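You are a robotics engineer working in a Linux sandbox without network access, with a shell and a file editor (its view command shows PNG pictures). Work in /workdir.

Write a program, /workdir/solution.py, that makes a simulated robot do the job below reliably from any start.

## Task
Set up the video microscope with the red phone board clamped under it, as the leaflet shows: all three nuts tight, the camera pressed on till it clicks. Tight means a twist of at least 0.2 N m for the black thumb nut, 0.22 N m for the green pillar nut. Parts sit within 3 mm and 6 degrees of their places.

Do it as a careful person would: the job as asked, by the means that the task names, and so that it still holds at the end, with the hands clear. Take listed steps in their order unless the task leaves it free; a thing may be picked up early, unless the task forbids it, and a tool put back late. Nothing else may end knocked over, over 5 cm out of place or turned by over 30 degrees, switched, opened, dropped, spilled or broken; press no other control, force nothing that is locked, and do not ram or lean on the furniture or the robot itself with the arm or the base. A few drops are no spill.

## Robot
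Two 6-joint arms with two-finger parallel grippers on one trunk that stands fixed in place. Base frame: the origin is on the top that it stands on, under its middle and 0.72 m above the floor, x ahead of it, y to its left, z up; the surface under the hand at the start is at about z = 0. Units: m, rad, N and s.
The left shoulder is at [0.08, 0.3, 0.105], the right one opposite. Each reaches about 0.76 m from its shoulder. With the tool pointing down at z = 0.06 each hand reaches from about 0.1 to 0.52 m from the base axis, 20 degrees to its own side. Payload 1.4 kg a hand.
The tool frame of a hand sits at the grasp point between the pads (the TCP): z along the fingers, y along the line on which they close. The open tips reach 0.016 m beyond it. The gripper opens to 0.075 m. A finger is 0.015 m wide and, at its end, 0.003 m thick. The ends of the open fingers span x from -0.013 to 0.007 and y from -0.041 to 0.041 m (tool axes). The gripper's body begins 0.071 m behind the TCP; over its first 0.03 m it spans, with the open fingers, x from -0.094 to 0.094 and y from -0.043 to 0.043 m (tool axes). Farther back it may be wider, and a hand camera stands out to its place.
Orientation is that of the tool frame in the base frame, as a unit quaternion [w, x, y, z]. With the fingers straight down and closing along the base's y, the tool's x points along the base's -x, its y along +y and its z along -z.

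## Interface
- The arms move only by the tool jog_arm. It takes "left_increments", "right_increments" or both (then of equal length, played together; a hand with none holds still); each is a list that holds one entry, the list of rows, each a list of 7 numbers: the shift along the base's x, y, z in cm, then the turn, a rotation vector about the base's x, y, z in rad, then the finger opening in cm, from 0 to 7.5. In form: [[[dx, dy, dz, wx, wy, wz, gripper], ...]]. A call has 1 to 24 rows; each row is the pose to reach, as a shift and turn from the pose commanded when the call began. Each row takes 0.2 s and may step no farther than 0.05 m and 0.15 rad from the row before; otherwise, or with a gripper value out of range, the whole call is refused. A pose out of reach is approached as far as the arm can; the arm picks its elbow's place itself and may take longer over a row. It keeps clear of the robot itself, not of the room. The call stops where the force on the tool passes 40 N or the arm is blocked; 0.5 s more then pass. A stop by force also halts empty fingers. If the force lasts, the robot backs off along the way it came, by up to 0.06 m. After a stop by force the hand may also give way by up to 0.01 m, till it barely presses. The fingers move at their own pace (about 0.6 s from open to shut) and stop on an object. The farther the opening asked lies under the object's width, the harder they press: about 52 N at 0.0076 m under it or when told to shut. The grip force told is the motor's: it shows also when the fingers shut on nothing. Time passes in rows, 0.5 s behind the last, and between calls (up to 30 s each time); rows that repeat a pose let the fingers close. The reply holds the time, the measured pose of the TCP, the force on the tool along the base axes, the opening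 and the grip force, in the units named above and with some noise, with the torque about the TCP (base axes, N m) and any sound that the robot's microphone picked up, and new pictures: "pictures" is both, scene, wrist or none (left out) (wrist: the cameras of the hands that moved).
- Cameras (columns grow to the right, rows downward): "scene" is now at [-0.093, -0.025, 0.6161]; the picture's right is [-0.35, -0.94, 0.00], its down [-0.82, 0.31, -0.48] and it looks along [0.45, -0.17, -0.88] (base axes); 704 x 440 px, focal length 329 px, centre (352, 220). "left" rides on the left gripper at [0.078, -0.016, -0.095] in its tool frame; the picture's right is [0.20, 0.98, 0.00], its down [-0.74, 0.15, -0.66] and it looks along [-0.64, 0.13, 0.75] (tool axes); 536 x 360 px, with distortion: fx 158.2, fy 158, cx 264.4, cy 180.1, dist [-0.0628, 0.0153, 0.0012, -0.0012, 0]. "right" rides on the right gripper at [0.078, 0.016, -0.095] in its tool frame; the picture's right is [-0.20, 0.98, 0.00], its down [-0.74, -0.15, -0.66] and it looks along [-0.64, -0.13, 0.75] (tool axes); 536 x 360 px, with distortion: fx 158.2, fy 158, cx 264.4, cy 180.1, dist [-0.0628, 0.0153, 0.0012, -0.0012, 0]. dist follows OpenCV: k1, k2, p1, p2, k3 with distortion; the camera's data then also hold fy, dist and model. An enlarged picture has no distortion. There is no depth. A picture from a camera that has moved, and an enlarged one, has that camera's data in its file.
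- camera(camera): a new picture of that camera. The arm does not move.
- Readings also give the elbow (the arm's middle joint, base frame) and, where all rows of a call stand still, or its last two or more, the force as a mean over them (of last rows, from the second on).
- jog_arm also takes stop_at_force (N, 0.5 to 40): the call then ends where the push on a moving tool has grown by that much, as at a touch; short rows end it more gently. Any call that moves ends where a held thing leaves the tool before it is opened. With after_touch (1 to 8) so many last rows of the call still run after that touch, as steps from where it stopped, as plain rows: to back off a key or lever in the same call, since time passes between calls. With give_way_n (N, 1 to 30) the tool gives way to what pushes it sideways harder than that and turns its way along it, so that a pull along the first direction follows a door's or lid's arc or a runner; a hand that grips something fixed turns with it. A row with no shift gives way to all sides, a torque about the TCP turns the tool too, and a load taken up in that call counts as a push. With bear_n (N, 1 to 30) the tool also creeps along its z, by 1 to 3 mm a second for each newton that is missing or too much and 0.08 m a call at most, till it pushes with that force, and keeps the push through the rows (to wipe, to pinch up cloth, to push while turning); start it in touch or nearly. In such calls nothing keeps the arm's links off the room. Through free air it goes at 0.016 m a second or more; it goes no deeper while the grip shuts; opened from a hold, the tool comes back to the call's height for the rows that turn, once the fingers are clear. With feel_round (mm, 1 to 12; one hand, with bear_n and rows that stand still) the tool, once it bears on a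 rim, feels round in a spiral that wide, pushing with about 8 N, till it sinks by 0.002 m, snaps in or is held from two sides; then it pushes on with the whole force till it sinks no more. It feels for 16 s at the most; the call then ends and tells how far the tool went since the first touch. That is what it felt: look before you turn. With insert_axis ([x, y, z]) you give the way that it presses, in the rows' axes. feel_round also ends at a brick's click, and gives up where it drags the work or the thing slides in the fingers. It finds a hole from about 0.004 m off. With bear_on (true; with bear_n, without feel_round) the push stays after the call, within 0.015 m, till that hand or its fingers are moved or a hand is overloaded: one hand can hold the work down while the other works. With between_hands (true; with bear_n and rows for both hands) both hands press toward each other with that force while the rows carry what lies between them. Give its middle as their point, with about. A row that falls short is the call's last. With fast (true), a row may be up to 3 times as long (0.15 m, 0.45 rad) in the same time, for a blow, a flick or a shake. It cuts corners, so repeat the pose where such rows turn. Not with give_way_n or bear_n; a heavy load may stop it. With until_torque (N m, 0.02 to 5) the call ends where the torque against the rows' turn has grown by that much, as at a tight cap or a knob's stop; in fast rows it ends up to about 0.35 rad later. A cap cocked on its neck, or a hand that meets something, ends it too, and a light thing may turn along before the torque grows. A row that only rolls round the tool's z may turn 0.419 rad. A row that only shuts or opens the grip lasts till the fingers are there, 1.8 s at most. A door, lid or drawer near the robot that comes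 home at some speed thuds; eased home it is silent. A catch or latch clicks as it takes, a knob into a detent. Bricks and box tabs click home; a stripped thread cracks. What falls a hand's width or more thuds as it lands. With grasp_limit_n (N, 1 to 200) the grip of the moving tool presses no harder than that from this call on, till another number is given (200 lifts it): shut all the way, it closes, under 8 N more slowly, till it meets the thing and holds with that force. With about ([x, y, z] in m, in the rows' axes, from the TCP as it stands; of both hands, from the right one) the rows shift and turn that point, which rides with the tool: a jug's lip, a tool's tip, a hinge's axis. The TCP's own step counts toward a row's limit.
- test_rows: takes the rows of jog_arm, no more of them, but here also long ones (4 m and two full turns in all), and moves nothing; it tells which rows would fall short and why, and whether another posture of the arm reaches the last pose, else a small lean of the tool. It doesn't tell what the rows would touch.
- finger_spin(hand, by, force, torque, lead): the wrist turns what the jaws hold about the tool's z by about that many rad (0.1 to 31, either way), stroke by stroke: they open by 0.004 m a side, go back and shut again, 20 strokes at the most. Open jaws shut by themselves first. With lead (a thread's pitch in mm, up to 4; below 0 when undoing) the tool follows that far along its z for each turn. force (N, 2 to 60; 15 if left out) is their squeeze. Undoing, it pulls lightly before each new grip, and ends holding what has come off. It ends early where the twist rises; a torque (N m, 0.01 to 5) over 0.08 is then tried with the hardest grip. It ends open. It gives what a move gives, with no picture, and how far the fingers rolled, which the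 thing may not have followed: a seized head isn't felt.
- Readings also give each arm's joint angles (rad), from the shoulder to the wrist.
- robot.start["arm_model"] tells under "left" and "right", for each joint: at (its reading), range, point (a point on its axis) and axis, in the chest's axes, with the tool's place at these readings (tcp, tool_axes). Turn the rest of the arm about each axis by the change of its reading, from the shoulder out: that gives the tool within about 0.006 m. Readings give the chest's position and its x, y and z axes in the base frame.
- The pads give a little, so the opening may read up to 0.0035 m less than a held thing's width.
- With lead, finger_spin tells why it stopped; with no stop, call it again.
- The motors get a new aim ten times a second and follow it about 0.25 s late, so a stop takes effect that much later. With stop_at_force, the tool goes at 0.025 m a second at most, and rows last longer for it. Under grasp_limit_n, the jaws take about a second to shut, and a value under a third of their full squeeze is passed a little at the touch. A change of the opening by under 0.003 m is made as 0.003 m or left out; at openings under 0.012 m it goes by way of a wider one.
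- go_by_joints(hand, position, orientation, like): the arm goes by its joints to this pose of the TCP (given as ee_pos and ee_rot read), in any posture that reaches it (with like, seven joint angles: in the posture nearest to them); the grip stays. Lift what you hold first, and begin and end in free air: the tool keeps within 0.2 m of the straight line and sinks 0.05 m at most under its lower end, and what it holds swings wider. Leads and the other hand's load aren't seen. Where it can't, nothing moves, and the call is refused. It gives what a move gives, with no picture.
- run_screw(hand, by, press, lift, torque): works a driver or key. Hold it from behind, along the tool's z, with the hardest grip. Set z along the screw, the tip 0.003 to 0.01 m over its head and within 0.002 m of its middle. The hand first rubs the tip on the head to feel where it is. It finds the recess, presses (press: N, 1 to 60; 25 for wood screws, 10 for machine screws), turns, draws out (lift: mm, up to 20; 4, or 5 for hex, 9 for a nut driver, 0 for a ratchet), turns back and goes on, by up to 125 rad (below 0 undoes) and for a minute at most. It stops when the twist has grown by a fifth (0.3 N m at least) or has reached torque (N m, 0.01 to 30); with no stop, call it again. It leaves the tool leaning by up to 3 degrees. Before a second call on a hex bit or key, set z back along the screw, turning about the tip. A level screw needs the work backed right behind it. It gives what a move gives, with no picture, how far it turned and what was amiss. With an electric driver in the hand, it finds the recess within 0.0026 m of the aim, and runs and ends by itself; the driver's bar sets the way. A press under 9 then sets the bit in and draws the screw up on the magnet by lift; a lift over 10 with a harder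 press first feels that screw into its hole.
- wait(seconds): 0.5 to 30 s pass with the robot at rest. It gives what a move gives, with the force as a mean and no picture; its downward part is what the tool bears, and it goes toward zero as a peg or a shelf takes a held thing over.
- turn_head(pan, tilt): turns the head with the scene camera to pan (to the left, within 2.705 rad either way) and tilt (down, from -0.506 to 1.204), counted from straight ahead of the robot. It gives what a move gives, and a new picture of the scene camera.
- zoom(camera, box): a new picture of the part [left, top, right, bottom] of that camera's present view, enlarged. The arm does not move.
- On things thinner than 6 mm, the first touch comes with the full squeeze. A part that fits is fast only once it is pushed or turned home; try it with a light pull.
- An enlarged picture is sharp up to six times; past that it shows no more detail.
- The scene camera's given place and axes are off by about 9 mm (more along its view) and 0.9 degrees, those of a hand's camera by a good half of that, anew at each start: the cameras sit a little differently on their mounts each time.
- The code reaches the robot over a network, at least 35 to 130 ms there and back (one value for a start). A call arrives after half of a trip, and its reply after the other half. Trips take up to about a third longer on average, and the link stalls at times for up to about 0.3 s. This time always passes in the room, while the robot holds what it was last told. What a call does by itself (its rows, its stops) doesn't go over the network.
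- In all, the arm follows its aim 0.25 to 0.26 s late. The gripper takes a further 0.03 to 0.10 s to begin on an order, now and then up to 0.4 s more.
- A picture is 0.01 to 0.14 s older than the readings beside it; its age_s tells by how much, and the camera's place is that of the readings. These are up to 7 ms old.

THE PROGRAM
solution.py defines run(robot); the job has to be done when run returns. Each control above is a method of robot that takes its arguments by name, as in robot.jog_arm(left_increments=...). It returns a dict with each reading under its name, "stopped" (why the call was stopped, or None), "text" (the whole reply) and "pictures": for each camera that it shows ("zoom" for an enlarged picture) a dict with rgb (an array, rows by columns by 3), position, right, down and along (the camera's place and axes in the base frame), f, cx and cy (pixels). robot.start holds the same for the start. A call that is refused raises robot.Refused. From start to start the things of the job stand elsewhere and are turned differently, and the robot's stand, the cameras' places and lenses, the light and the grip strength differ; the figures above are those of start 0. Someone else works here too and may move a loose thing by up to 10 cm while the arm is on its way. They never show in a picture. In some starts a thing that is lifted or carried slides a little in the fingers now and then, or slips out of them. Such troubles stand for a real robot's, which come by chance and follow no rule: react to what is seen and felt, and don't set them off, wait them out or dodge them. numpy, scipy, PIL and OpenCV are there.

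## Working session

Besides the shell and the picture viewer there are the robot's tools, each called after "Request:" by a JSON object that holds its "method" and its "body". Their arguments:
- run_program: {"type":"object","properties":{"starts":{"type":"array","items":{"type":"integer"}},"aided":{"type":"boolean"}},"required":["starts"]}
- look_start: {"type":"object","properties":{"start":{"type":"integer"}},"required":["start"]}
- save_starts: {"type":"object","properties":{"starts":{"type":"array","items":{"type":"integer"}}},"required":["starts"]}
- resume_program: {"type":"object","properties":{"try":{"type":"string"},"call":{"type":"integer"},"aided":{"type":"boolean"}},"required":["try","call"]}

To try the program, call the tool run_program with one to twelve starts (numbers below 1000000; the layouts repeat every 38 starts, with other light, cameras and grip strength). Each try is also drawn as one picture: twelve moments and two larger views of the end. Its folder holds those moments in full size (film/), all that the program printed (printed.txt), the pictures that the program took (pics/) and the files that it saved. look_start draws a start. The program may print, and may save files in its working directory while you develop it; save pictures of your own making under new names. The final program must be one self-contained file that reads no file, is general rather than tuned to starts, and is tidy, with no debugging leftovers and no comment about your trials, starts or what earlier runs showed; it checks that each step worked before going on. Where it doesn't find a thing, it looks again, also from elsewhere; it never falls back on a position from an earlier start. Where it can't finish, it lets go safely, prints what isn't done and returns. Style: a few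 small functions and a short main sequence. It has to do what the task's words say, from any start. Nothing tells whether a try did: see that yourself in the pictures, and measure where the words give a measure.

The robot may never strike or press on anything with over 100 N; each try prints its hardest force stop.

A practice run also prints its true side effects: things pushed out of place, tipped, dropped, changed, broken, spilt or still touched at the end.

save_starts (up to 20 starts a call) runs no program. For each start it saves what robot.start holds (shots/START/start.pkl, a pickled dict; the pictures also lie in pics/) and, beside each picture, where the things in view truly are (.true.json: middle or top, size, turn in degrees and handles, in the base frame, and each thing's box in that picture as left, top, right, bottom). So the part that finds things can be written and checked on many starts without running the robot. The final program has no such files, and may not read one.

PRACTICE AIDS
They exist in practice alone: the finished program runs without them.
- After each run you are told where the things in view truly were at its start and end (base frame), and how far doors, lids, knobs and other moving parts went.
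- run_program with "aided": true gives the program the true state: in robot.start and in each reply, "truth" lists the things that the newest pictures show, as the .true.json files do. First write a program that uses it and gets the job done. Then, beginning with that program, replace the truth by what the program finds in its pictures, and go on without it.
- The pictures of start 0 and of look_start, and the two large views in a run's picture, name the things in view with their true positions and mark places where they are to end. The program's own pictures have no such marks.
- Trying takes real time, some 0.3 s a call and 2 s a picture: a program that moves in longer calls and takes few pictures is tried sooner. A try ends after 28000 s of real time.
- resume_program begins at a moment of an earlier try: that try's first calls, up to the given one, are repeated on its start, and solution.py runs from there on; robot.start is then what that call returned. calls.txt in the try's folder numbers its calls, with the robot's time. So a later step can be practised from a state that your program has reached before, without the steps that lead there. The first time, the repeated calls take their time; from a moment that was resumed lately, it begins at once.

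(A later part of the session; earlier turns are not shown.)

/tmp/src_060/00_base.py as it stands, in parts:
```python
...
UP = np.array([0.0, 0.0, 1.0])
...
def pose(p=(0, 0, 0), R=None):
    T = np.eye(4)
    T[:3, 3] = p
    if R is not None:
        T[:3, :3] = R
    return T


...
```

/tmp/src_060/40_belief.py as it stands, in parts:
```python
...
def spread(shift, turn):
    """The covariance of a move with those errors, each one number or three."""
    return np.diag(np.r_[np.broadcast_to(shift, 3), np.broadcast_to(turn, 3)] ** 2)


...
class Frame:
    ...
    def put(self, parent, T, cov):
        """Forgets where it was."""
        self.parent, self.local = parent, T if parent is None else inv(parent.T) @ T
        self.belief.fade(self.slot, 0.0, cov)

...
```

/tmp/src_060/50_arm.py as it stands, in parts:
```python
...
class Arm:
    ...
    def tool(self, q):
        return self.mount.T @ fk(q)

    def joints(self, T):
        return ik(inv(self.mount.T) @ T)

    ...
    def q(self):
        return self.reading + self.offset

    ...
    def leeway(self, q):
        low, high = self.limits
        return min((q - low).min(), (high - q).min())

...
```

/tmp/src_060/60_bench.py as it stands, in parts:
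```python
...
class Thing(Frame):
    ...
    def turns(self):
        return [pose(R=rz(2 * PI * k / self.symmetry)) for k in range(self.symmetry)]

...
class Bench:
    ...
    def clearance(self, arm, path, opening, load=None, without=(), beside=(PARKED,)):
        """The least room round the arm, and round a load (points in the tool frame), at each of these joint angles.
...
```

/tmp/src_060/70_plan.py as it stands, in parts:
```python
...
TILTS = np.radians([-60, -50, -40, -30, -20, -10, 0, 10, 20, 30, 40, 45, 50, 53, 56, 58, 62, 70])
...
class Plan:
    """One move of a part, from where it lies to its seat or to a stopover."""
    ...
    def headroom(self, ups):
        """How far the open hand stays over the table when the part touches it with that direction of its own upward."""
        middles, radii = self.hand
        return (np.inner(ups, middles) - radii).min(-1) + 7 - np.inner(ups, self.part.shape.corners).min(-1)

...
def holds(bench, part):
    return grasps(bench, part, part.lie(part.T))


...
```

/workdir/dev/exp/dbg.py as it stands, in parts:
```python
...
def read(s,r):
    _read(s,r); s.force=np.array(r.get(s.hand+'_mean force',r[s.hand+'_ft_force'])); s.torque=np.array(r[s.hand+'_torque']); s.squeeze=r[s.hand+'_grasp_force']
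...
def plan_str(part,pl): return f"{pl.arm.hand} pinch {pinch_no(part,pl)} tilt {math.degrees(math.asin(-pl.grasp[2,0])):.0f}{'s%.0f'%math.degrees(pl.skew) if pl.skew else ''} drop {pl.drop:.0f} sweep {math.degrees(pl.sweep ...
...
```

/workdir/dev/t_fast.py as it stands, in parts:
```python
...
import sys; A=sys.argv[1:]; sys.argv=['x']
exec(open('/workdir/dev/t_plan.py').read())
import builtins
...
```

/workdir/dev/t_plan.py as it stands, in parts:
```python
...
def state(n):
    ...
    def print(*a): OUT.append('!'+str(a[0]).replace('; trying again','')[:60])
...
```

```bash
cd /workdir; ls runs/061_start97/film runs/061_start97/pics | head -150 | tr '\n' ' '; echo; cat runs/061_start97/calls.txt | awk '{printf "%s:%s:%s ", $1,$2,$4}' | cut -c1-3500
```

```text
runs/061_start97/film: 00_0s.png 01_12s.png 02_53s.png 03_74s.png 04_93s.png 05_127s.png 06_161s.png 07_225s.png 08_306s.png 09_397s.png 10_502s.png 11_611s.png  runs/061_start97/pics: 000_left.json 000_left.png 000_right.json 000_right.png 000_scene.json 000_scene.png 007_scene.json 007_scene.png 008_zoom.json 008_zoom.png 009_zoom.json 009_zoom.png 010_zoom.json 010_zoom.png 011_zoom.json 011_zoom.png 012_zoom.json 012_zoom.png 013_zoom.json 013_zoom.png 014_zoom.json 014_zoom.png 015_zoom.json 015_zoom.png 016_zoom.json 016_zoom.png 017_scene.json 017_scene.png 018_zoom.json 018_zoom.png 019_zoom.json 019_zoom.png 020_zoom.json 020_zoom.png 021_zoom.json 021_zoom.png 022_zoom.json 022_zoom.png 023_zoom.json 023_zoom.png 024_zoom.json 024_zoom.png 025_zoom.json 025_zoom.png 026_zoom.json 026_zoom.png 027_zoom.json 027_zoom.png 029_zoom.json 029_zoom.png 032_zoom.json 032_zoom.png 033_zoom.json 033_zoom.png 035_zoom.json 035_zoom.png 036_zoom.json 036_zoom.png 039_zoom.json 039_zoom.png 040_zoom.json 040_zoom.png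 043_zoom.json 043_zoom.png 044_zoom.json 044_zoom.png 045_zoom.json 045_zoom.png 051_zoom.json 051_zoom.png 052_zoom.json 052_zoom.png 055_zoom.json 055_zoom.png 056_zoom.json 056_zoom.png 060_zoom.json 060_zoom.png 061_zoom.json 061_zoom.png 065_zoom.json 065_zoom.png 066_zoom.json 066_zoom.png 070_zoom.json 070_zoom.png 072_zoom.json 072_zoom.png 077_zoom.json 077_zoom.png 078_zoom.json 078_zoom.png 082_zoom.json 082_zoom.png 092_zoom.json 092_zoom.png 095_zoom.json 095_zoom.png 099_zoom.json 099_zoom.png 100_zoom.json 100_zoom.png 106_zoom.json 106_zoom.png 114_zoom.json 114_zoom.png 117_zoom.json 117_zoom.png 123_zoom.json 123_zoom.png 124_zoom.json 124_zoom.png 128_zoom.json 128_zoom.png 130_zoom.json 130_zoom.png 137_zoom.json 137_zoom.png 139_zoom.json 139_zoom.png 140_zoom.json 140_zoom.png 146_zoom.json 146_zoom.png 148_zoom.json 148_zoom.png 155_zoom.json 155_zoom.png 159_zoom.json 159_zoom.png 160_zoom.json 160_zoom.png 165_zoom.json 165_zoom.png 167_zoom.json 
1:2.2:jog_arm 2:5.1:jog_arm 3:7.3:jog_arm 4:10.2:jog_arm 5:11.8:turn_head 6:12.0:zoom 7:12.1:zoom 8:12.3:zoom 9:12.5:zoom 10:12.6:zoom 11:12.8:zoom 12:12.9:zoom 13:13.1:zoom 14:13.3:zoom 15:15.4:turn_head 16:15.5:zoom 17:15.7:zoom 18:15.9:zoom 19:16.0:zoom 20:16.4:zoom 21:16.5:zoom 22:16.7:zoom 23:16.8:zoom 24:17.0:zoom 25:47.1:zoom 26:47.3:zoom 27:53.2:jog_arm 28:53.3:zoom 29:53.6:zoom 30:56.6:jog_arm 31:56.7:zoom 32:56.9:zoom 33:61.7:jog_arm 34:61.9:zoom 35:62.1:zoom 36:67.1:jog_arm 37:67.2:zoom 38:67.5:zoom 39:67.6:zoom 40:74.1:jog_arm 41:75.2:jog_arm 42:80.8:jog_arm 43:80.9:zoom 44:81.2:zoom 45:86.7:jog_arm 46:86.8:zoom 47:87.0:zoom 48:93.4:jog_arm 49:94.5:jog_arm 50:94.6:zoom 51:94.8:zoom 52:100.9:jog_arm 53:102.2:jog_arm 54:102.3:zoom 55:102.4:zoom 56:118.8:jog_arm 57:121.3:jog_arm 58:121.4:zoom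 59:124.2:jog_arm 60:124.3:zoom 61:127.0:jog_arm 62:130.2:jog_arm 63:131.9:jog_arm 64:132.0:zoom 65:132.3:zoom 66:142.4:jog_arm 67:143.9:jog_arm 68:144.0:zoom 69:147.1:jog_arm 70:148.9:jog_arm 71:149.7:jog_arm 72:151.2:jog_arm 73:152.8:jog_arm 74:154.7:jog_arm 75:156.0:jog_arm 76:157.7:jog_arm 77:157.9:zoom 78:160.7:jog_arm 79:160.8:zoom 80:163.5:jog_arm 81:166.7:jog_arm 82:168.2:jog_arm 83:168.3:zoom 84:168.5:zoom 85:172.1:jog_arm 86:173.7:wait 87:175.3:jog_arm 88:176.4:jog_arm 89:176.6:zoom 90:212.0:jog_arm 91:212.9:go_by_joints 92:214.2:jog_arm 93:215.7:jog_arm 94:221.3:jog_arm 95:222.3:jog_arm 96:222.5:zoom 97:224.5:jog_arm 98:224.7:zoom 99:246.7:jog_arm 100:248.0:jog_arm 101:249.4:jog_arm 102:254.2:jog_arm 103:254.3:zoom 104:254.7:zoom 105:290.1:jog_arm 106:291.4:jog_arm 107:291.6:zoom 108:294.3:jog_arm 109:294.4:zoom 110:297.2:jog_arm 111:299.7:jog_arm 112:302.1:jog_arm 113:303.8:jog_arm 114:305.6:jog_arm 115:305.8:zoom 116:314.9:jog_arm 117:315.1:zoom 118:315.7:zoom 119:351.1:jog_arm 120:352.2:jog_arm 121:357.8:jog_arm 122:358.6:jog_arm 123:358.7:zoom 124:361.6:jog_arm 125:361.7:zoom 126:364.6:jog_arm 127:367.0:jog_arm 128:369.4:jog_arm 129:371.1:jog_arm 130:373.2:jog_arm 131:373.3:zoom 132:397.4:jog_arm 133:402.1:jog_arm 134:402.2:zoom 135:402.6:zoom 136:437.6:jog_arm 137:443.4:jog_arm 138:445.2:jog_arm 139:445.3:zoom 140:448.1:jog_arm 141:448.2:zoom 142:450.9:jog_arm 143:453.4:jog_arm 144:455.8:jog_arm 145:457.5:jog_arm 146:459.3:jog_arm 147:459.5:zoom 148:473.3:jog_arm 149:474.4:jog_arm 150:479.5:jog_arm 151:479.6:zoom 152:479.9:zoom 153:502.4:jog_arm 154:503.8:jog_arm 155:506.3:jog_arm 156:506.5:zoom 157:509.2:jog_arm 158:509.3:zoom 159:512.0:jog_arm 160:514.5:jog_arm 161:516.9:jog_arm 162:517.0:zoom 163:519.5:jog_arm 164:522.0:jog_arm 165:524.4:jog_arm 166:526.0:jog_arm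 167:527.7:jog_arm 168:527.9:zoom 169:559.1:jog_arm 170:560.5:jog_arm 171:563.0:jog_arm 172:563.1:zoom 173:565.9:jog_arm 174:566.0:zoom 175:568.8:jog_arm 176:571.2:jog_arm 177:573.7:jog_arm 178:575.3:jog_arm 179:577.2:jog_arm 180:577.3:zoom 181:611.4:jog_arm 
```

View /workdir/runs/061_start97/film.png

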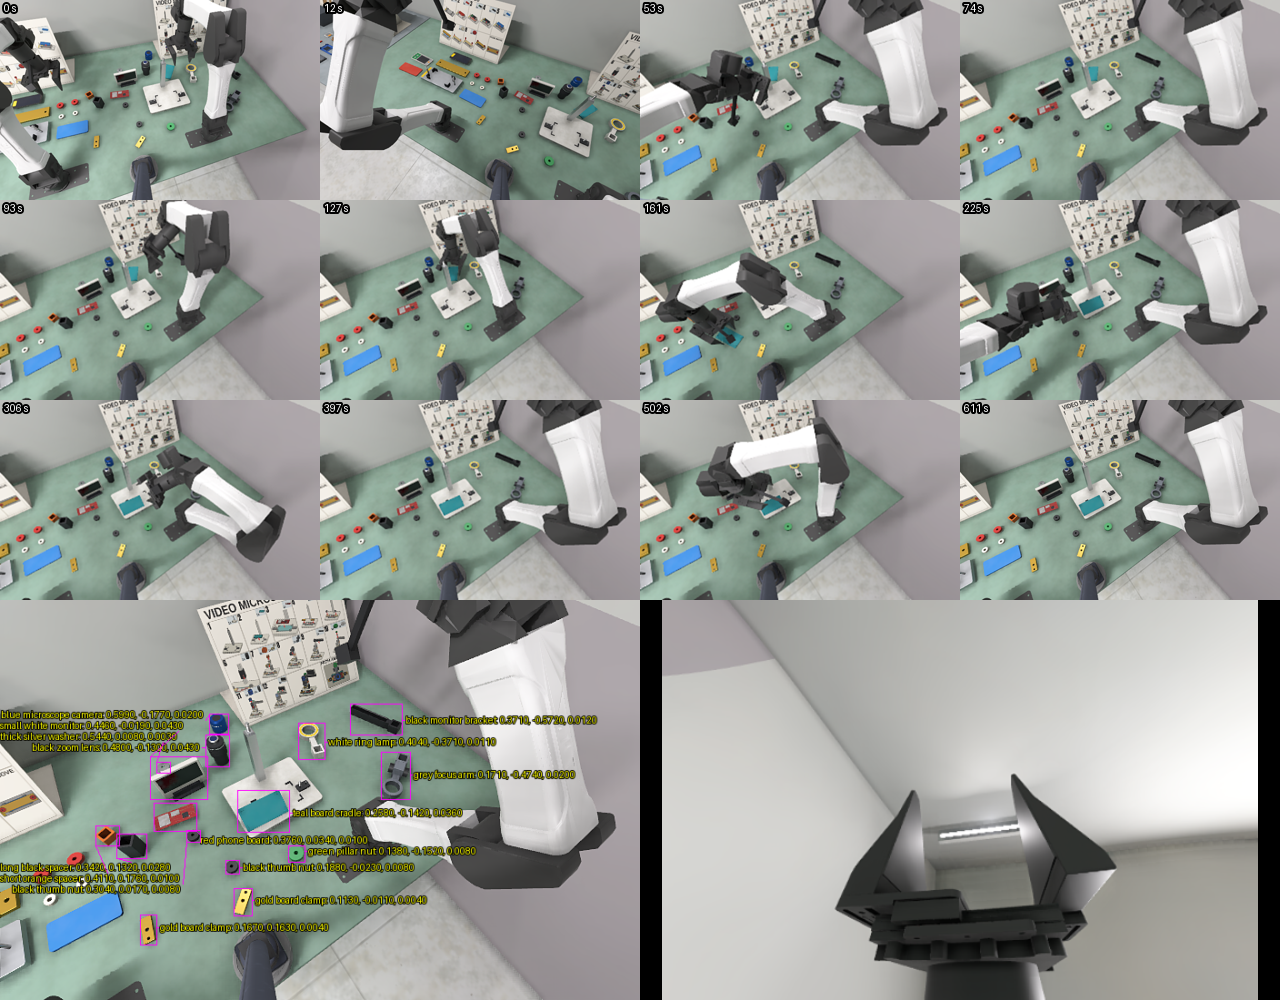

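```bash
cd /workdir; P=runs/061_start97/pics; python3 dev/mont.py 3 0.6 $P/092_zoom.png $P/099_zoom.png $P/100_zoom.png $P/106_zoom.png $P/114_zoom.png $P/117_zoom.png $P/123_zoom.png $P/124_zoom.png $P/128_zoom.png $P/139_zoom.png $P/140_zoom.png $P/146_zoom.png; cat dev/src/80_survey.py; grep -n "CRADLE" dev/src/15_models.py; grep -n "def stand_shape" -A22 dev/src/15_models.py | cut -c1-200
```

```text
# ---------------------------------------------------------------- getting to know the bench

SURE, LIKELY, DOUBTFUL, FAINT = 0.42, 0.33, 0.2, 0.1          # merits of a sighting


def rise(arm):
    """Takes a hand from where it starts up and back over its own foot."""
    (x, y, _), path, T = arm.T[:3, 3], [], arm.T
    for height, tilt in ((135, 0.05), (175, 0.2), (220, 0.38), (290, 0.65)):
        start, T = T, pose((x, y, height), ry(PI - tilt))
        path += arm.along(T, start=start)
    arm.send(path)
    arm.swing(PARKED)


def mark(thing, surveys):
    for survey in surveys:
        survey.camera.recall(survey.view)
        survey.explain(thing.shape, thing.T)


def sight(bench, thing, survey):
    """The best fit of the thing in a wide view, with its merit. In doubt it is upright; if it fits no way, it may lean."""
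    survey.camera.recall(survey.view)
    others = bench.scene(thing) + survey.bodies
    finds = [survey.find(thing, lie, others) for lie in thing.lies()]
    merit, fit = max(finds, key=lambda find: find[0] * (1.12 if find is finds[0] else 1))
    if thing.dropped and FAINT < merit < SURE + 0.1:
        leaning = survey.find_leaning(thing, apply(fit.T, thing.shape.middle), others)
        merit, fit = leaning if leaning[0] > max(merit, SURE) + 0.05 else (merit, fit)
    return merit, fit, survey


def repose(bench, thing, T, eye):
    """Where on its line of sight a thing rests that was seen at T, and the doubt about that."""
    way, lie = (eye - T[:3, 3]) / (eye - T[:3, 3])[2], thing.lie(T)
    level = levelled(pose(way * (lie[2, 3] - T[2, 3])) @ T, lie)
    aslant = norm(gap(level, T)[3:]) > 0.1
    if not (thing.dropped and (aslant or sunk(thing.shape, level, bench.scene(thing)))):
        return level, ON_TABLE
    T = pose(-way * apply(T, thing.shape.corners)[:, 2].min()) @ T if aslant else level
    return surfaced(thing.shape, T, eye, bench.scene(thing)), spread((25, 25, 1.5), (0.05, 0.05, 0.2))


def adopt(bench, thing, fit, survey):
    """Takes the thing to be where the fit says; if it is new, it and its holder are entered in the first surveys."""
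    survey.camera.recall(survey.view)
    thing.put(None, *repose(bench, thing, fit.T, survey.view.T[:3, 3]))
    thing.found = bench.learn(survey.camera, thing, fit)
    if not thing.mapped:
        for other in bench.surveys:
            other.camera.recall(other.view)
            if other is not survey and survey in bench.surveys:
                bench.see(other.view, other.camera, thing, least=0.6)
        thing.mapped = True
        mark(thing, bench.surveys)
        if thing.rest:
            holder = bench.add(Thing(bench.belief, 'holder', HOLDER if thing.shape is MONITOR else BLOCK, 2))
            holder.put(thing, lifted(thing.T, -thing.rest), spread(0.5, 0.005))
            holder.attach(None)
            holder.found = True
            mark(holder, bench.surveys)


def survey_table(bench):
    """Looks for the stand and all parts, the coloured and the large ones first, and maps what else stands about."""
    bench.surveys = [Survey(bench.head, bench.head.mosaic(pan, TABLE_GRID), bench.robot_bodies()) for pan in (0.5, -0.6)]
    for thing in sorted(bench.things, key=lambda t: (t is not bench.stand, np.ptp(t.shape.solids[0].colour) < 60, -t.shape.radius)):
        merit, *find = max((sight(bench, thing, survey) for survey in bench.surveys), key=lambda find: find[0])
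        if merit > SURE:
            adopt(bench, thing, *find)
    bench.clutter = Clutter(bench.surveys)


def see_fingers(bench, arm):
    """Learns how the hand's camera sits from a picture of the fingers."""
    jaws = bench.jaws
    jaws.shape = fingers(round(arm.width, 1))
    jaws.put(arm, arm.T, spread(0.1, 0.001))
    return bench.see(arm.camera.zoom(jaws.corners[jaws.shape.corners[:, 2] > -50]), arm.camera, jaws, least=0.35, others=[])


def outlooks(bench, arm, point, cost=norm, beside=(PARKED,)):
    """Joint angles, all in free air, at which the hand's camera has the point before it, sorted by a cost of the way from there to the camera."""
    choices = []
    for q in bench.chance.uniform((-1.7, -0.7, 0.6, -0.2, -0.9, -1.2), (1.7, 1.0, 2.2, 1.4, 0.9, 1.2), (12000, 6)):
        T = arm.tool(q)
        eye = T @ arm.camera.local
        x, y, z = apply(inv(eye), point)
        if 110 < T[2, 3] < 260 + 0.7 * point[2] and T[2, 2] < -0.4 and abs(x) < 0.7 * z and abs(y) < 0.45 * z and arm.nimble(q):
            choices.append((cost(eye[:3, 3] - point), q))
    choices = (q for _, q in sorted(choices, key=lambda choice: choice[0]) if (arm.balls(q, WIDE_OPEN) @ (0, 0, 1, -1)).min() > 92)
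    return list(islice((q for q in choices if bench.clearance(arm, [q], WIDE_OPEN, beside=beside)[0] > 36), 40))


def calibrate(bench):
    """Learns where the hands and cameras truly are, from unlike views of the stand and of the fingers."""
    bench.look(bench.head, [bench.stand])
    for arm in bench.arms:
        see_fingers(bench, arm)
        choices, visited = outlooks(bench, arm, bench.stand.middle), []
        for _ in choices[:4]:
            visited.append(max(choices, key=lambda q: min((norm(q - other) for other in visited), default=0)))
            if bench.visit(arm, visited[-1]):
                bench.look(arm.camera, [bench.stand])
                see_fingers(bench, arm)
    bench.clutter = Clutter(bench.surveys)


def peer(bench, interest):
    """A hand's view of the patch of table that is of most interest; what it shows is of no more interest after."""
    near = np.linalg.norm(TABLE_GRID[interest > 0, None] - TABLE_GRID[interest > 0], axis=2) < 70
    rows = np.flatnonzero(interest)[near[np.argmax(near @ interest[interest > 0])]]
    points, options = TABLE_GRID[rows] + 5 * UP, []
    for arm in bench.arms:
        for q in outlooks(bench, arm, points.mean(0)):
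            shown = in_sight(arm, q, points, bench.scene() + arm.bodies(q)[:1])
            options.append((shown @ interest[rows] / (300 + norm(arm.tool(q)[:3, 3] - points.mean(0))), arm, q, shown))
    interest[rows] /= 2
    if options:
        _, arm, q, shown = max(options, key=lambda option: option[0])
        interest[rows[shown]] = 0
        if bench.visit(arm, q, WIDE_OPEN):
            yield Survey(arm.camera, arm.camera.zoom(points, 50), bench.robot_bodies())


def wide_views(bench, place, interest):
    """Ever more views of the table: round that place, all over, behind the arms, and into the places that stay of interest."""
    head, way = bench.head, place - bench.head.T[:3, 3]
    near = TABLE_GRID[np.linalg.norm((TABLE_GRID - place)[:, :2], axis=1) < 150]
    for arm in bench.arms:
        if len(near) and arm.T[2, 3] < 300:
            yield Survey(arm.camera, arm.camera.zoom(near), bench.robot_bodies())
        bench.park(arm)
    for pan, points in ((math.atan2(way[1], way[0]), near), (0.7, TABLE_GRID), (-0.8, TABLE_GRID)):
        yield Survey(head, head.mosaic(pan, points), bench.robot_bodies())
    for arm in bench.arms:
        behind = TABLE_GRID[(TABLE_GRID[:, 0] < 250) & (TABLE_GRID[:, 1] * SIDE[arm.hand] > 250)]
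        for q in outlooks(bench, arm, np.array([300.0, 0, 0]))[:1]:
            if bench.visit(arm, q):
                yield Survey(head, head.mosaic(1.1 * SIDE[arm.hand], behind), bench.robot_bodies())
    for _ in range(10):
        if interest.any():
            yield from peer(bench, interest)


def clues(thing, survey, merit, fit):
    """How much each point of the table is worth a closer look: where the thing may show, or something else of its size does."""
    hints = list(zip(*survey.blots(thing.shape, 5.0)))
    hints += [(apply(fit.T, thing.shape.middle), 4 * merit)] if merit > DOUBTFUL else []
    return np.max([weight * (np.linalg.norm((TABLE_GRID - place)[:, :2], axis=1) < 30) for place, weight in hints + [(0, 0)]], 0)


def search(bench, thing, least=SURE):
    """Searches for a thing that was hidden, moved or dropped. What is hidden or doubtful gets a closer look."""
    place = thing.middle if thing.mapped else np.mean([other.middle for other in bench.things if other.found] or TABLE_GRID, 0)
    nearness = 1 / (1 + (np.linalg.norm((TABLE_GRID - place)[:, :2], axis=1) / (120 if thing.mapped else 400)) ** 2)
    nearness *= (bench.clutter.distance(TABLE_GRID + 100 * UP) > 15) & (TABLE_GRID[:, 0] > 0)
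    vacant = np.min([shape.distance(apply(inv(T), TABLE_GRID + 3 * UP)) for shape, T in bench.scene() + bench.robot_bodies()], 0) > 8
    interest, hinted = nearness * vacant, np.zeros(len(TABLE_GRID))
    for survey in wide_views(bench, place, interest):
        for other in bench.things:
            if other.found and other is not thing:
                mark(other, [survey])
        merit, fit, _ = sight(bench, thing, survey)
        if merit > least:
            adopt(bench, thing, fit, survey)
            bench.clutter = Clutter(bench.surveys)
            return True
        if survey.camera is bench.head:
            pixels = survey.view.project(TABLE_GRID)
            hinted = np.maximum(hinted, 8 * nearness * clues(thing, survey, merit, fit))
            interest[:] = np.maximum(interest * (~survey.view.inside(pixels) | survey.lookup(survey.covered | survey.robot, pixels)), hinted)
    return False


def find_again(bench, thing):
    """Searches again and again: from the second time as for a thing that has fallen, and at last less strictly."""
    for least in (SURE, SURE, LIKELY):
        if search(bench, thing, least):
            return
        if thing.mapped:
            thing.lose()
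    raise Hopeless(f'the {thing.name} is not to be found')


42:CRADLE = Shape([Solid(rect(-28, 28, -52, 52, 3), 0, 5, TEAL, fillet=0.3),
28:def stand_shape():
29-    """Its origin is on the table under the middle of the board's seat, and x points at the pillar."""
30-    solids = [Solid(rect(-55, 105, -100, 100, 10), 0, 16, WHITE, fillet=1.5),
31-              *corner_guides((29.2, 52.7), (31.5, 55.5), (16.5, 40.5), 16, 20.6, BLACK),
32-              Solid(square(20, 0, PILLAR_X), 16, 172, (235, 238, 242), metal=True),
33-              Solid(square(20, 0, PILLAR_X), 172, 177, (200, 203, 210), top=square(14, 0, PILLAR_X), edges=False),
34-              pin(4, PILLAR_X, 0, 177, PILLAR_TOP)]
35-    for side in (1, -1):
36-        solids += [Solid(rect(-10, 10, 57.1 * side, 90 * side), 16, 22.6, BLACK, fillet=0.3),
37-                   pin(3, 0, STUD_Y * side, 22.6, STUD_TOP), pin(2.5, 0, 83 * side, 22.6, 30)]
38-    return Shape(solids)
39-
40-
41-STAND = stand_shape()
42-CRADLE = Shape([Solid(rect(-28, 28, -52, 52, 3), 0, 5, TEAL, fillet=0.3),
43-                *corner_guides((20.25, 46.2), (23.4, 49.4), (13.3, 39.2), 5, 7, TEAL)])
44-BOARD = Shape([Solid(rect(-19.9, 19.9, -46, 46, 1.5), 0, 1.7, RED, fillet=0.2), Solid(rect(-14.3, 15.1, 11.7, 35.5), 1.7, 2.6, STEEL),
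45-               Solid(rect(2.5, 15.2, -12.3, 6.6), 1.7, 2.6, STEEL), Solid(rect(-12.8, 1.4, -30.4, -15.9), 1.7, 2.2, BLACK)])
46-CLAMP = Shape([Solid(rect(-10, 10, -25, 24), 0, 8, GOLD, holes=[(disc(3.6), 0), (disc(3, 0, 17), 0)], fillet=0.3)])
47-THUMB_NUT, PILLAR_NUT = nut(13.1, 6, 3.3, BLACK), nut(17.1, 7.7, 4.3, GREEN)
48-LONG_SPACER, SHORT_SPACER = Shape([sleeve(55, BLACK)]), Shape([sleeve(20, ORANGE)])
49-WASHER = Shape([Solid(disc(16), 0, 5, (185, 187, 197), holes=[(disc(4.6), 0)], fillet=0.3, metal=True)])
50-LAMP = Shape([sleeve(22, WHITE), Solid(rect(-56, -15, -8, 8), 0, 12, WHITE, fillet=0.8),
```

View /workdir/m.png

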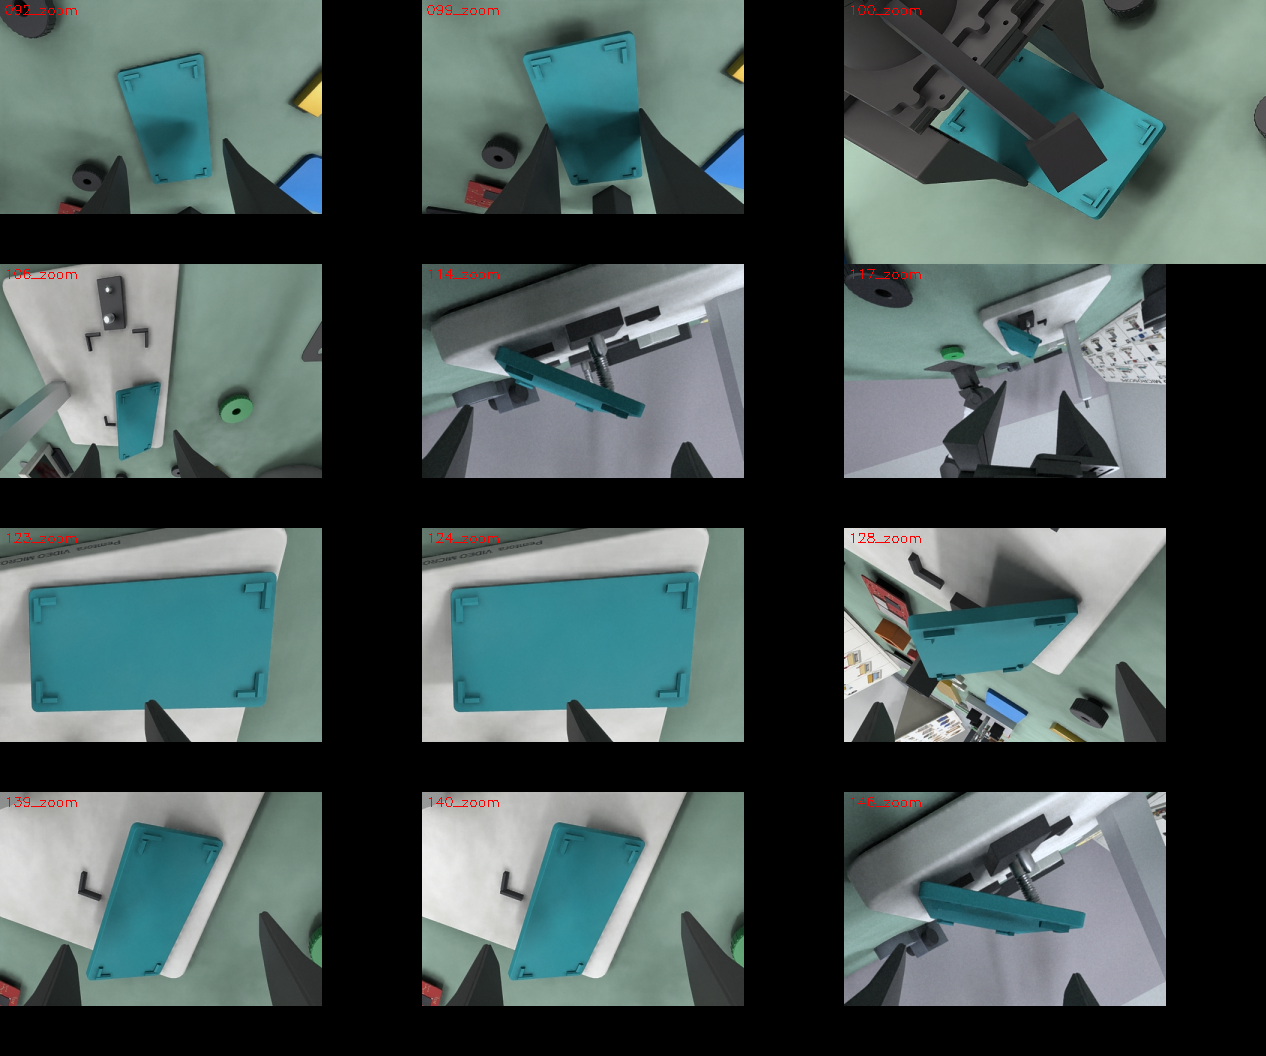

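```bash
cd /workdir; export OMP_NUM_THREADS=1; sed -n 1,40p dev/src/30_kin.py; grep -n "def hand_balls" -A14 dev/src/15_models.py; ls dev/cache | tr '\n' ' '; cat > /tmp/r99.py <<'EOF'
import sys; sys.argv=['x']
exec(open('/workdir/dev/t_plan.py').read())
b,parts=state('23'); p=parts[5]
for xy in ((721,-13),(700,0),(740,0)):
  p.put(None,pose((*xy,0)),spread(1,.01)); p.found=True
  for pl in holds(b,p):
    if pl.grasp[2,0]>-0.6 or pl.arm.hand!='right': continue
    best=None
    for turn in p.turns():
        T=p.T@turn@pl.grasp; q=pl.arm.joints(T)
        if q is not None and pl.arm.leeway(q)>0 and (best is None or q[2]>best[2]): best=q
    print(xy,plan_str(p,pl),None if best is None else (best.round(2), b.clearance(pl.arm,[best],pl.opening)[0].round(1)))
print([ (round(math.degrees(t)), Plan(p,b.arms[1],p.pinches[0],p.pinches[0].tool(1,t),0).headroom(UP).round(1)) for t in TILTS[10:]])
EOF
python3 /tmp/r99.py 2>&1 | tail -30
```

```text
# ---------------------------------------------------------------- kinematics

SIDE = {'left': 1, 'right': -1}
SHOULDER, UPPER_ARM, FOREARM, FOREARM_BEND, WRIST, HAND = 105.0, 264.0, 252.2, 0.2405, 74.0, np.array([44.0, 0.0, 166.3])
Q_LOW = np.array([-2.58, -1.535, 0.035, -1.535, -1.535, -2.059])
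Q_HIGH = np.array([2.58, 2.059, 3.054, 1.535, 1.535, 2.059])
LEVERAGE = np.repeat([1.0, 160.0], 3)             # weighs a turn of the tool against a shift


def links(q):
    """The shoulder, elbow, wrist and hand points, and the tool's pose, at these joint angles, as seen from the arm's foot."""
    R = rz(q[0])
    shoulder = SHOULDER * UP + 20 * R[:, 0]
    elbow = shoulder + UPPER_ARM * (R @ ry(q[1])[:, 2])
    wrist = elbow + FOREARM * (R @ ry(q[1] + q[2] - FOREARM_BEND)[:, 2])
    R = R @ ry(q[1] + q[2] + q[3])
    root = wrist + WRIST * R[:, 2]
    R = R @ rx(q[4]) @ rz(q[5])
    return shoulder, elbow, wrist, root, pose(root + R @ HAND, R)


def fk(q):
    return links(q)[4]


def ik(T):
    """Joint angles for that tool pose (limits are not checked), or None out of reach."""
    w = T[:3, 3] - T[:3, :3] @ HAND - SHOULDER * UP
    turn = math.atan2(w[1], w[0])
    M = rz(-turn) @ T[:3, :3]
    pitch = math.atan2(M[0, 2], M[2, 2]) % (2 * PI)
    out, up = math.hypot(w[0], w[1]) - 20 - WRIST * math.sin(pitch), w[2] - WRIST * math.cos(pitch)
    c = (out * out + up * up - UPPER_ARM ** 2 - FOREARM ** 2) / (2 * UPPER_ARM * FOREARM)
    if abs(c) > 1:
        return None
    bend = math.acos(c)
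    lean = math.atan2(out, up) - math.atan2(FOREARM * math.sin(bend), UPPER_ARM + FOREARM * c)
    bend += FOREARM_BEND
    return np.array([turn, lean, bend, pitch - lean - bend, -math.asin(np.clip(M[1, 2], -1, 1)), math.atan2(M[1, 0], M[1, 1])])

107:def hand_balls(opening, camera_y):
108-    """Balls (x, y, z, radius) that fill the gripper and its camera, in the tool frame."""
109-    balls = []
110-    for z in (14.4, 9, 2, -6, -15, -25, -37, -50):
111-        x, inner, outer = (np.interp(z, FINGER[:, 0], FINGER[:, k]) for k in (1, 2, 3))
112-        r = (outer - inner) / 2
113-        balls += [(u, side * (opening / 2 + inner + r), z, r) for side in (1, -1)
114-                  for u in np.linspace(x + r, FINGER_EDGE - r, 3 if z > 0 else 5)]
115-    balls += [(x, y, -77, 15) for x in np.linspace(-82, -8, 5) for y in (-30, -10, 10, 30)]
116-    balls += [(x, side * (opening / 2 + 16), -64, 12) for x in (-83, -44, -5) for side in (1, -1)]
117-    balls += [(-44, 0, -112, 32), (-44, 0, -145, 32), (-82, 0, -102, 14), (-44, 0, -180, 44)]
118-    return np.array(balls + [(79, camera_y, -97, 13), (92, camera_y, -117, 13), (58, camera_y / 2, -110, 14), (26, 0, -110, 14)])
119-
120-
0.z 1.z 10.z 11.z 12.z 13.z 14.z 15.z 16.z 18.z 19.z 2.z 20.z 21.z 22.z 23.z 24.z 25.z 26.z 27.z 28.z 29.z 3.z 30.z 31.z 32.z 33.z 34.z 35.z 36.z 37.z 4.z 5.z 6.z 7.z 8.z 9.z (721, -13) right pinch 0 tilt 40 drop 0 sweep 0 cost 0.3 None
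(721, -13) right pinch 0 tilt 45 drop 0 sweep 0 cost 0.4 None
(721, -13) right pinch 0 tilt 50 drop 0 sweep 0 cost 0.4 None
(721, -13) right pinch 0 tilt 53 drop 0 sweep 0 cost 0.5 None
(721, -13) right pinch 0 tilt 56 drop 0 sweep 0 cost 0.5 None
(721, -13) right pinch 0 tilt 58 drop 0 sweep 0 cost 0.5 None
(721, -13) right pinch 0 tilt 62 drop 0 sweep 0 cost 0.5 (array([ 0.38,  1.23,  0.65,  0.18, -0.13, -0.06]), np.float64(-23.9))
(721, -13) right pinch 0 tilt 70 drop 0 sweep 0 cost 0.6 (array([ 0.38,  1.14,  0.96, -0.17, -0.14, -0.05]), np.float64(-36.3))
(700, 0) right pinch 0 tilt 40 drop 0 sweep 0 cost 0.3 None
(700, 0) right pinch 0 tilt 45 drop 0 sweep 0 cost 0.4 None
(700, 0) right pinch 0 tilt 50 drop 0 sweep 0 cost 0.4 None
(700, 0) right pinch 0 tilt 53 drop 0 sweep 0 cost 0.5 None
(700, 0) right pinch 0 tilt 56 drop 0 sweep 0 cost 0.5 (array([ 0.42,  1.26,  0.52,  0.39, -0.09, -0.05]), np.float64(-35.8))
(700, 0) right pinch 0 tilt 58 drop 0 sweep 0 cost 0.5 (array([ 0.42,  1.19,  0.68,  0.26, -0.09, -0.05]), np.float64(-29.7))
(700, 0) right pinch 0 tilt 62 drop 0 sweep 0 cost 0.5 (array([ 0.42,  1.12,  0.87,  0.07, -0.1 , -0.05]), np.float64(-25.5))
(700, 0) right pinch 0 tilt 70 drop 0 sweep 0 cost 0.6 (array([ 0.41,  1.07,  1.1 , -0.25, -0.11, -0.03]), np.float64(-36.3))
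(740, 0) right pinch 0 tilt 40 drop 0 sweep 0 cost 0.3 None
(740, 0) right pinch 0 tilt 45 drop 0 sweep 0 cost 0.4 None
(740, 0) right pinch 0 tilt 50 drop 0 sweep 0 cost 0.4 None
(740, 0) right pinch 0 tilt 53 drop 0 sweep 0 cost 0.5 None
(740, 0) right pinch 0 tilt 56 drop 0 sweep 0 cost 0.5 None
(740, 0) right pinch 0 tilt 58 drop 0 sweep 0 cost 0.5 None
(740, 0) right pinch 0 tilt 62 drop 0 sweep 0 cost 0.5 None
(740, 0) right pinch 0 tilt 70 drop 0 sweep 0 cost 0.6 (array([ 0.39,  1.29,  0.65, -0.02, -0.13, -0.04]), np.float64(-36.3))
[(40, np.float64(12.1)), (45, np.float64(12.1)), (50, np.float64(12.1)), (53, np.float64(5.6)), (56, np.float64(2.6)), (58, np.float64(-2.5)), (62, np.float64(-13.5)), (70, np.float64(-35.3))]
```

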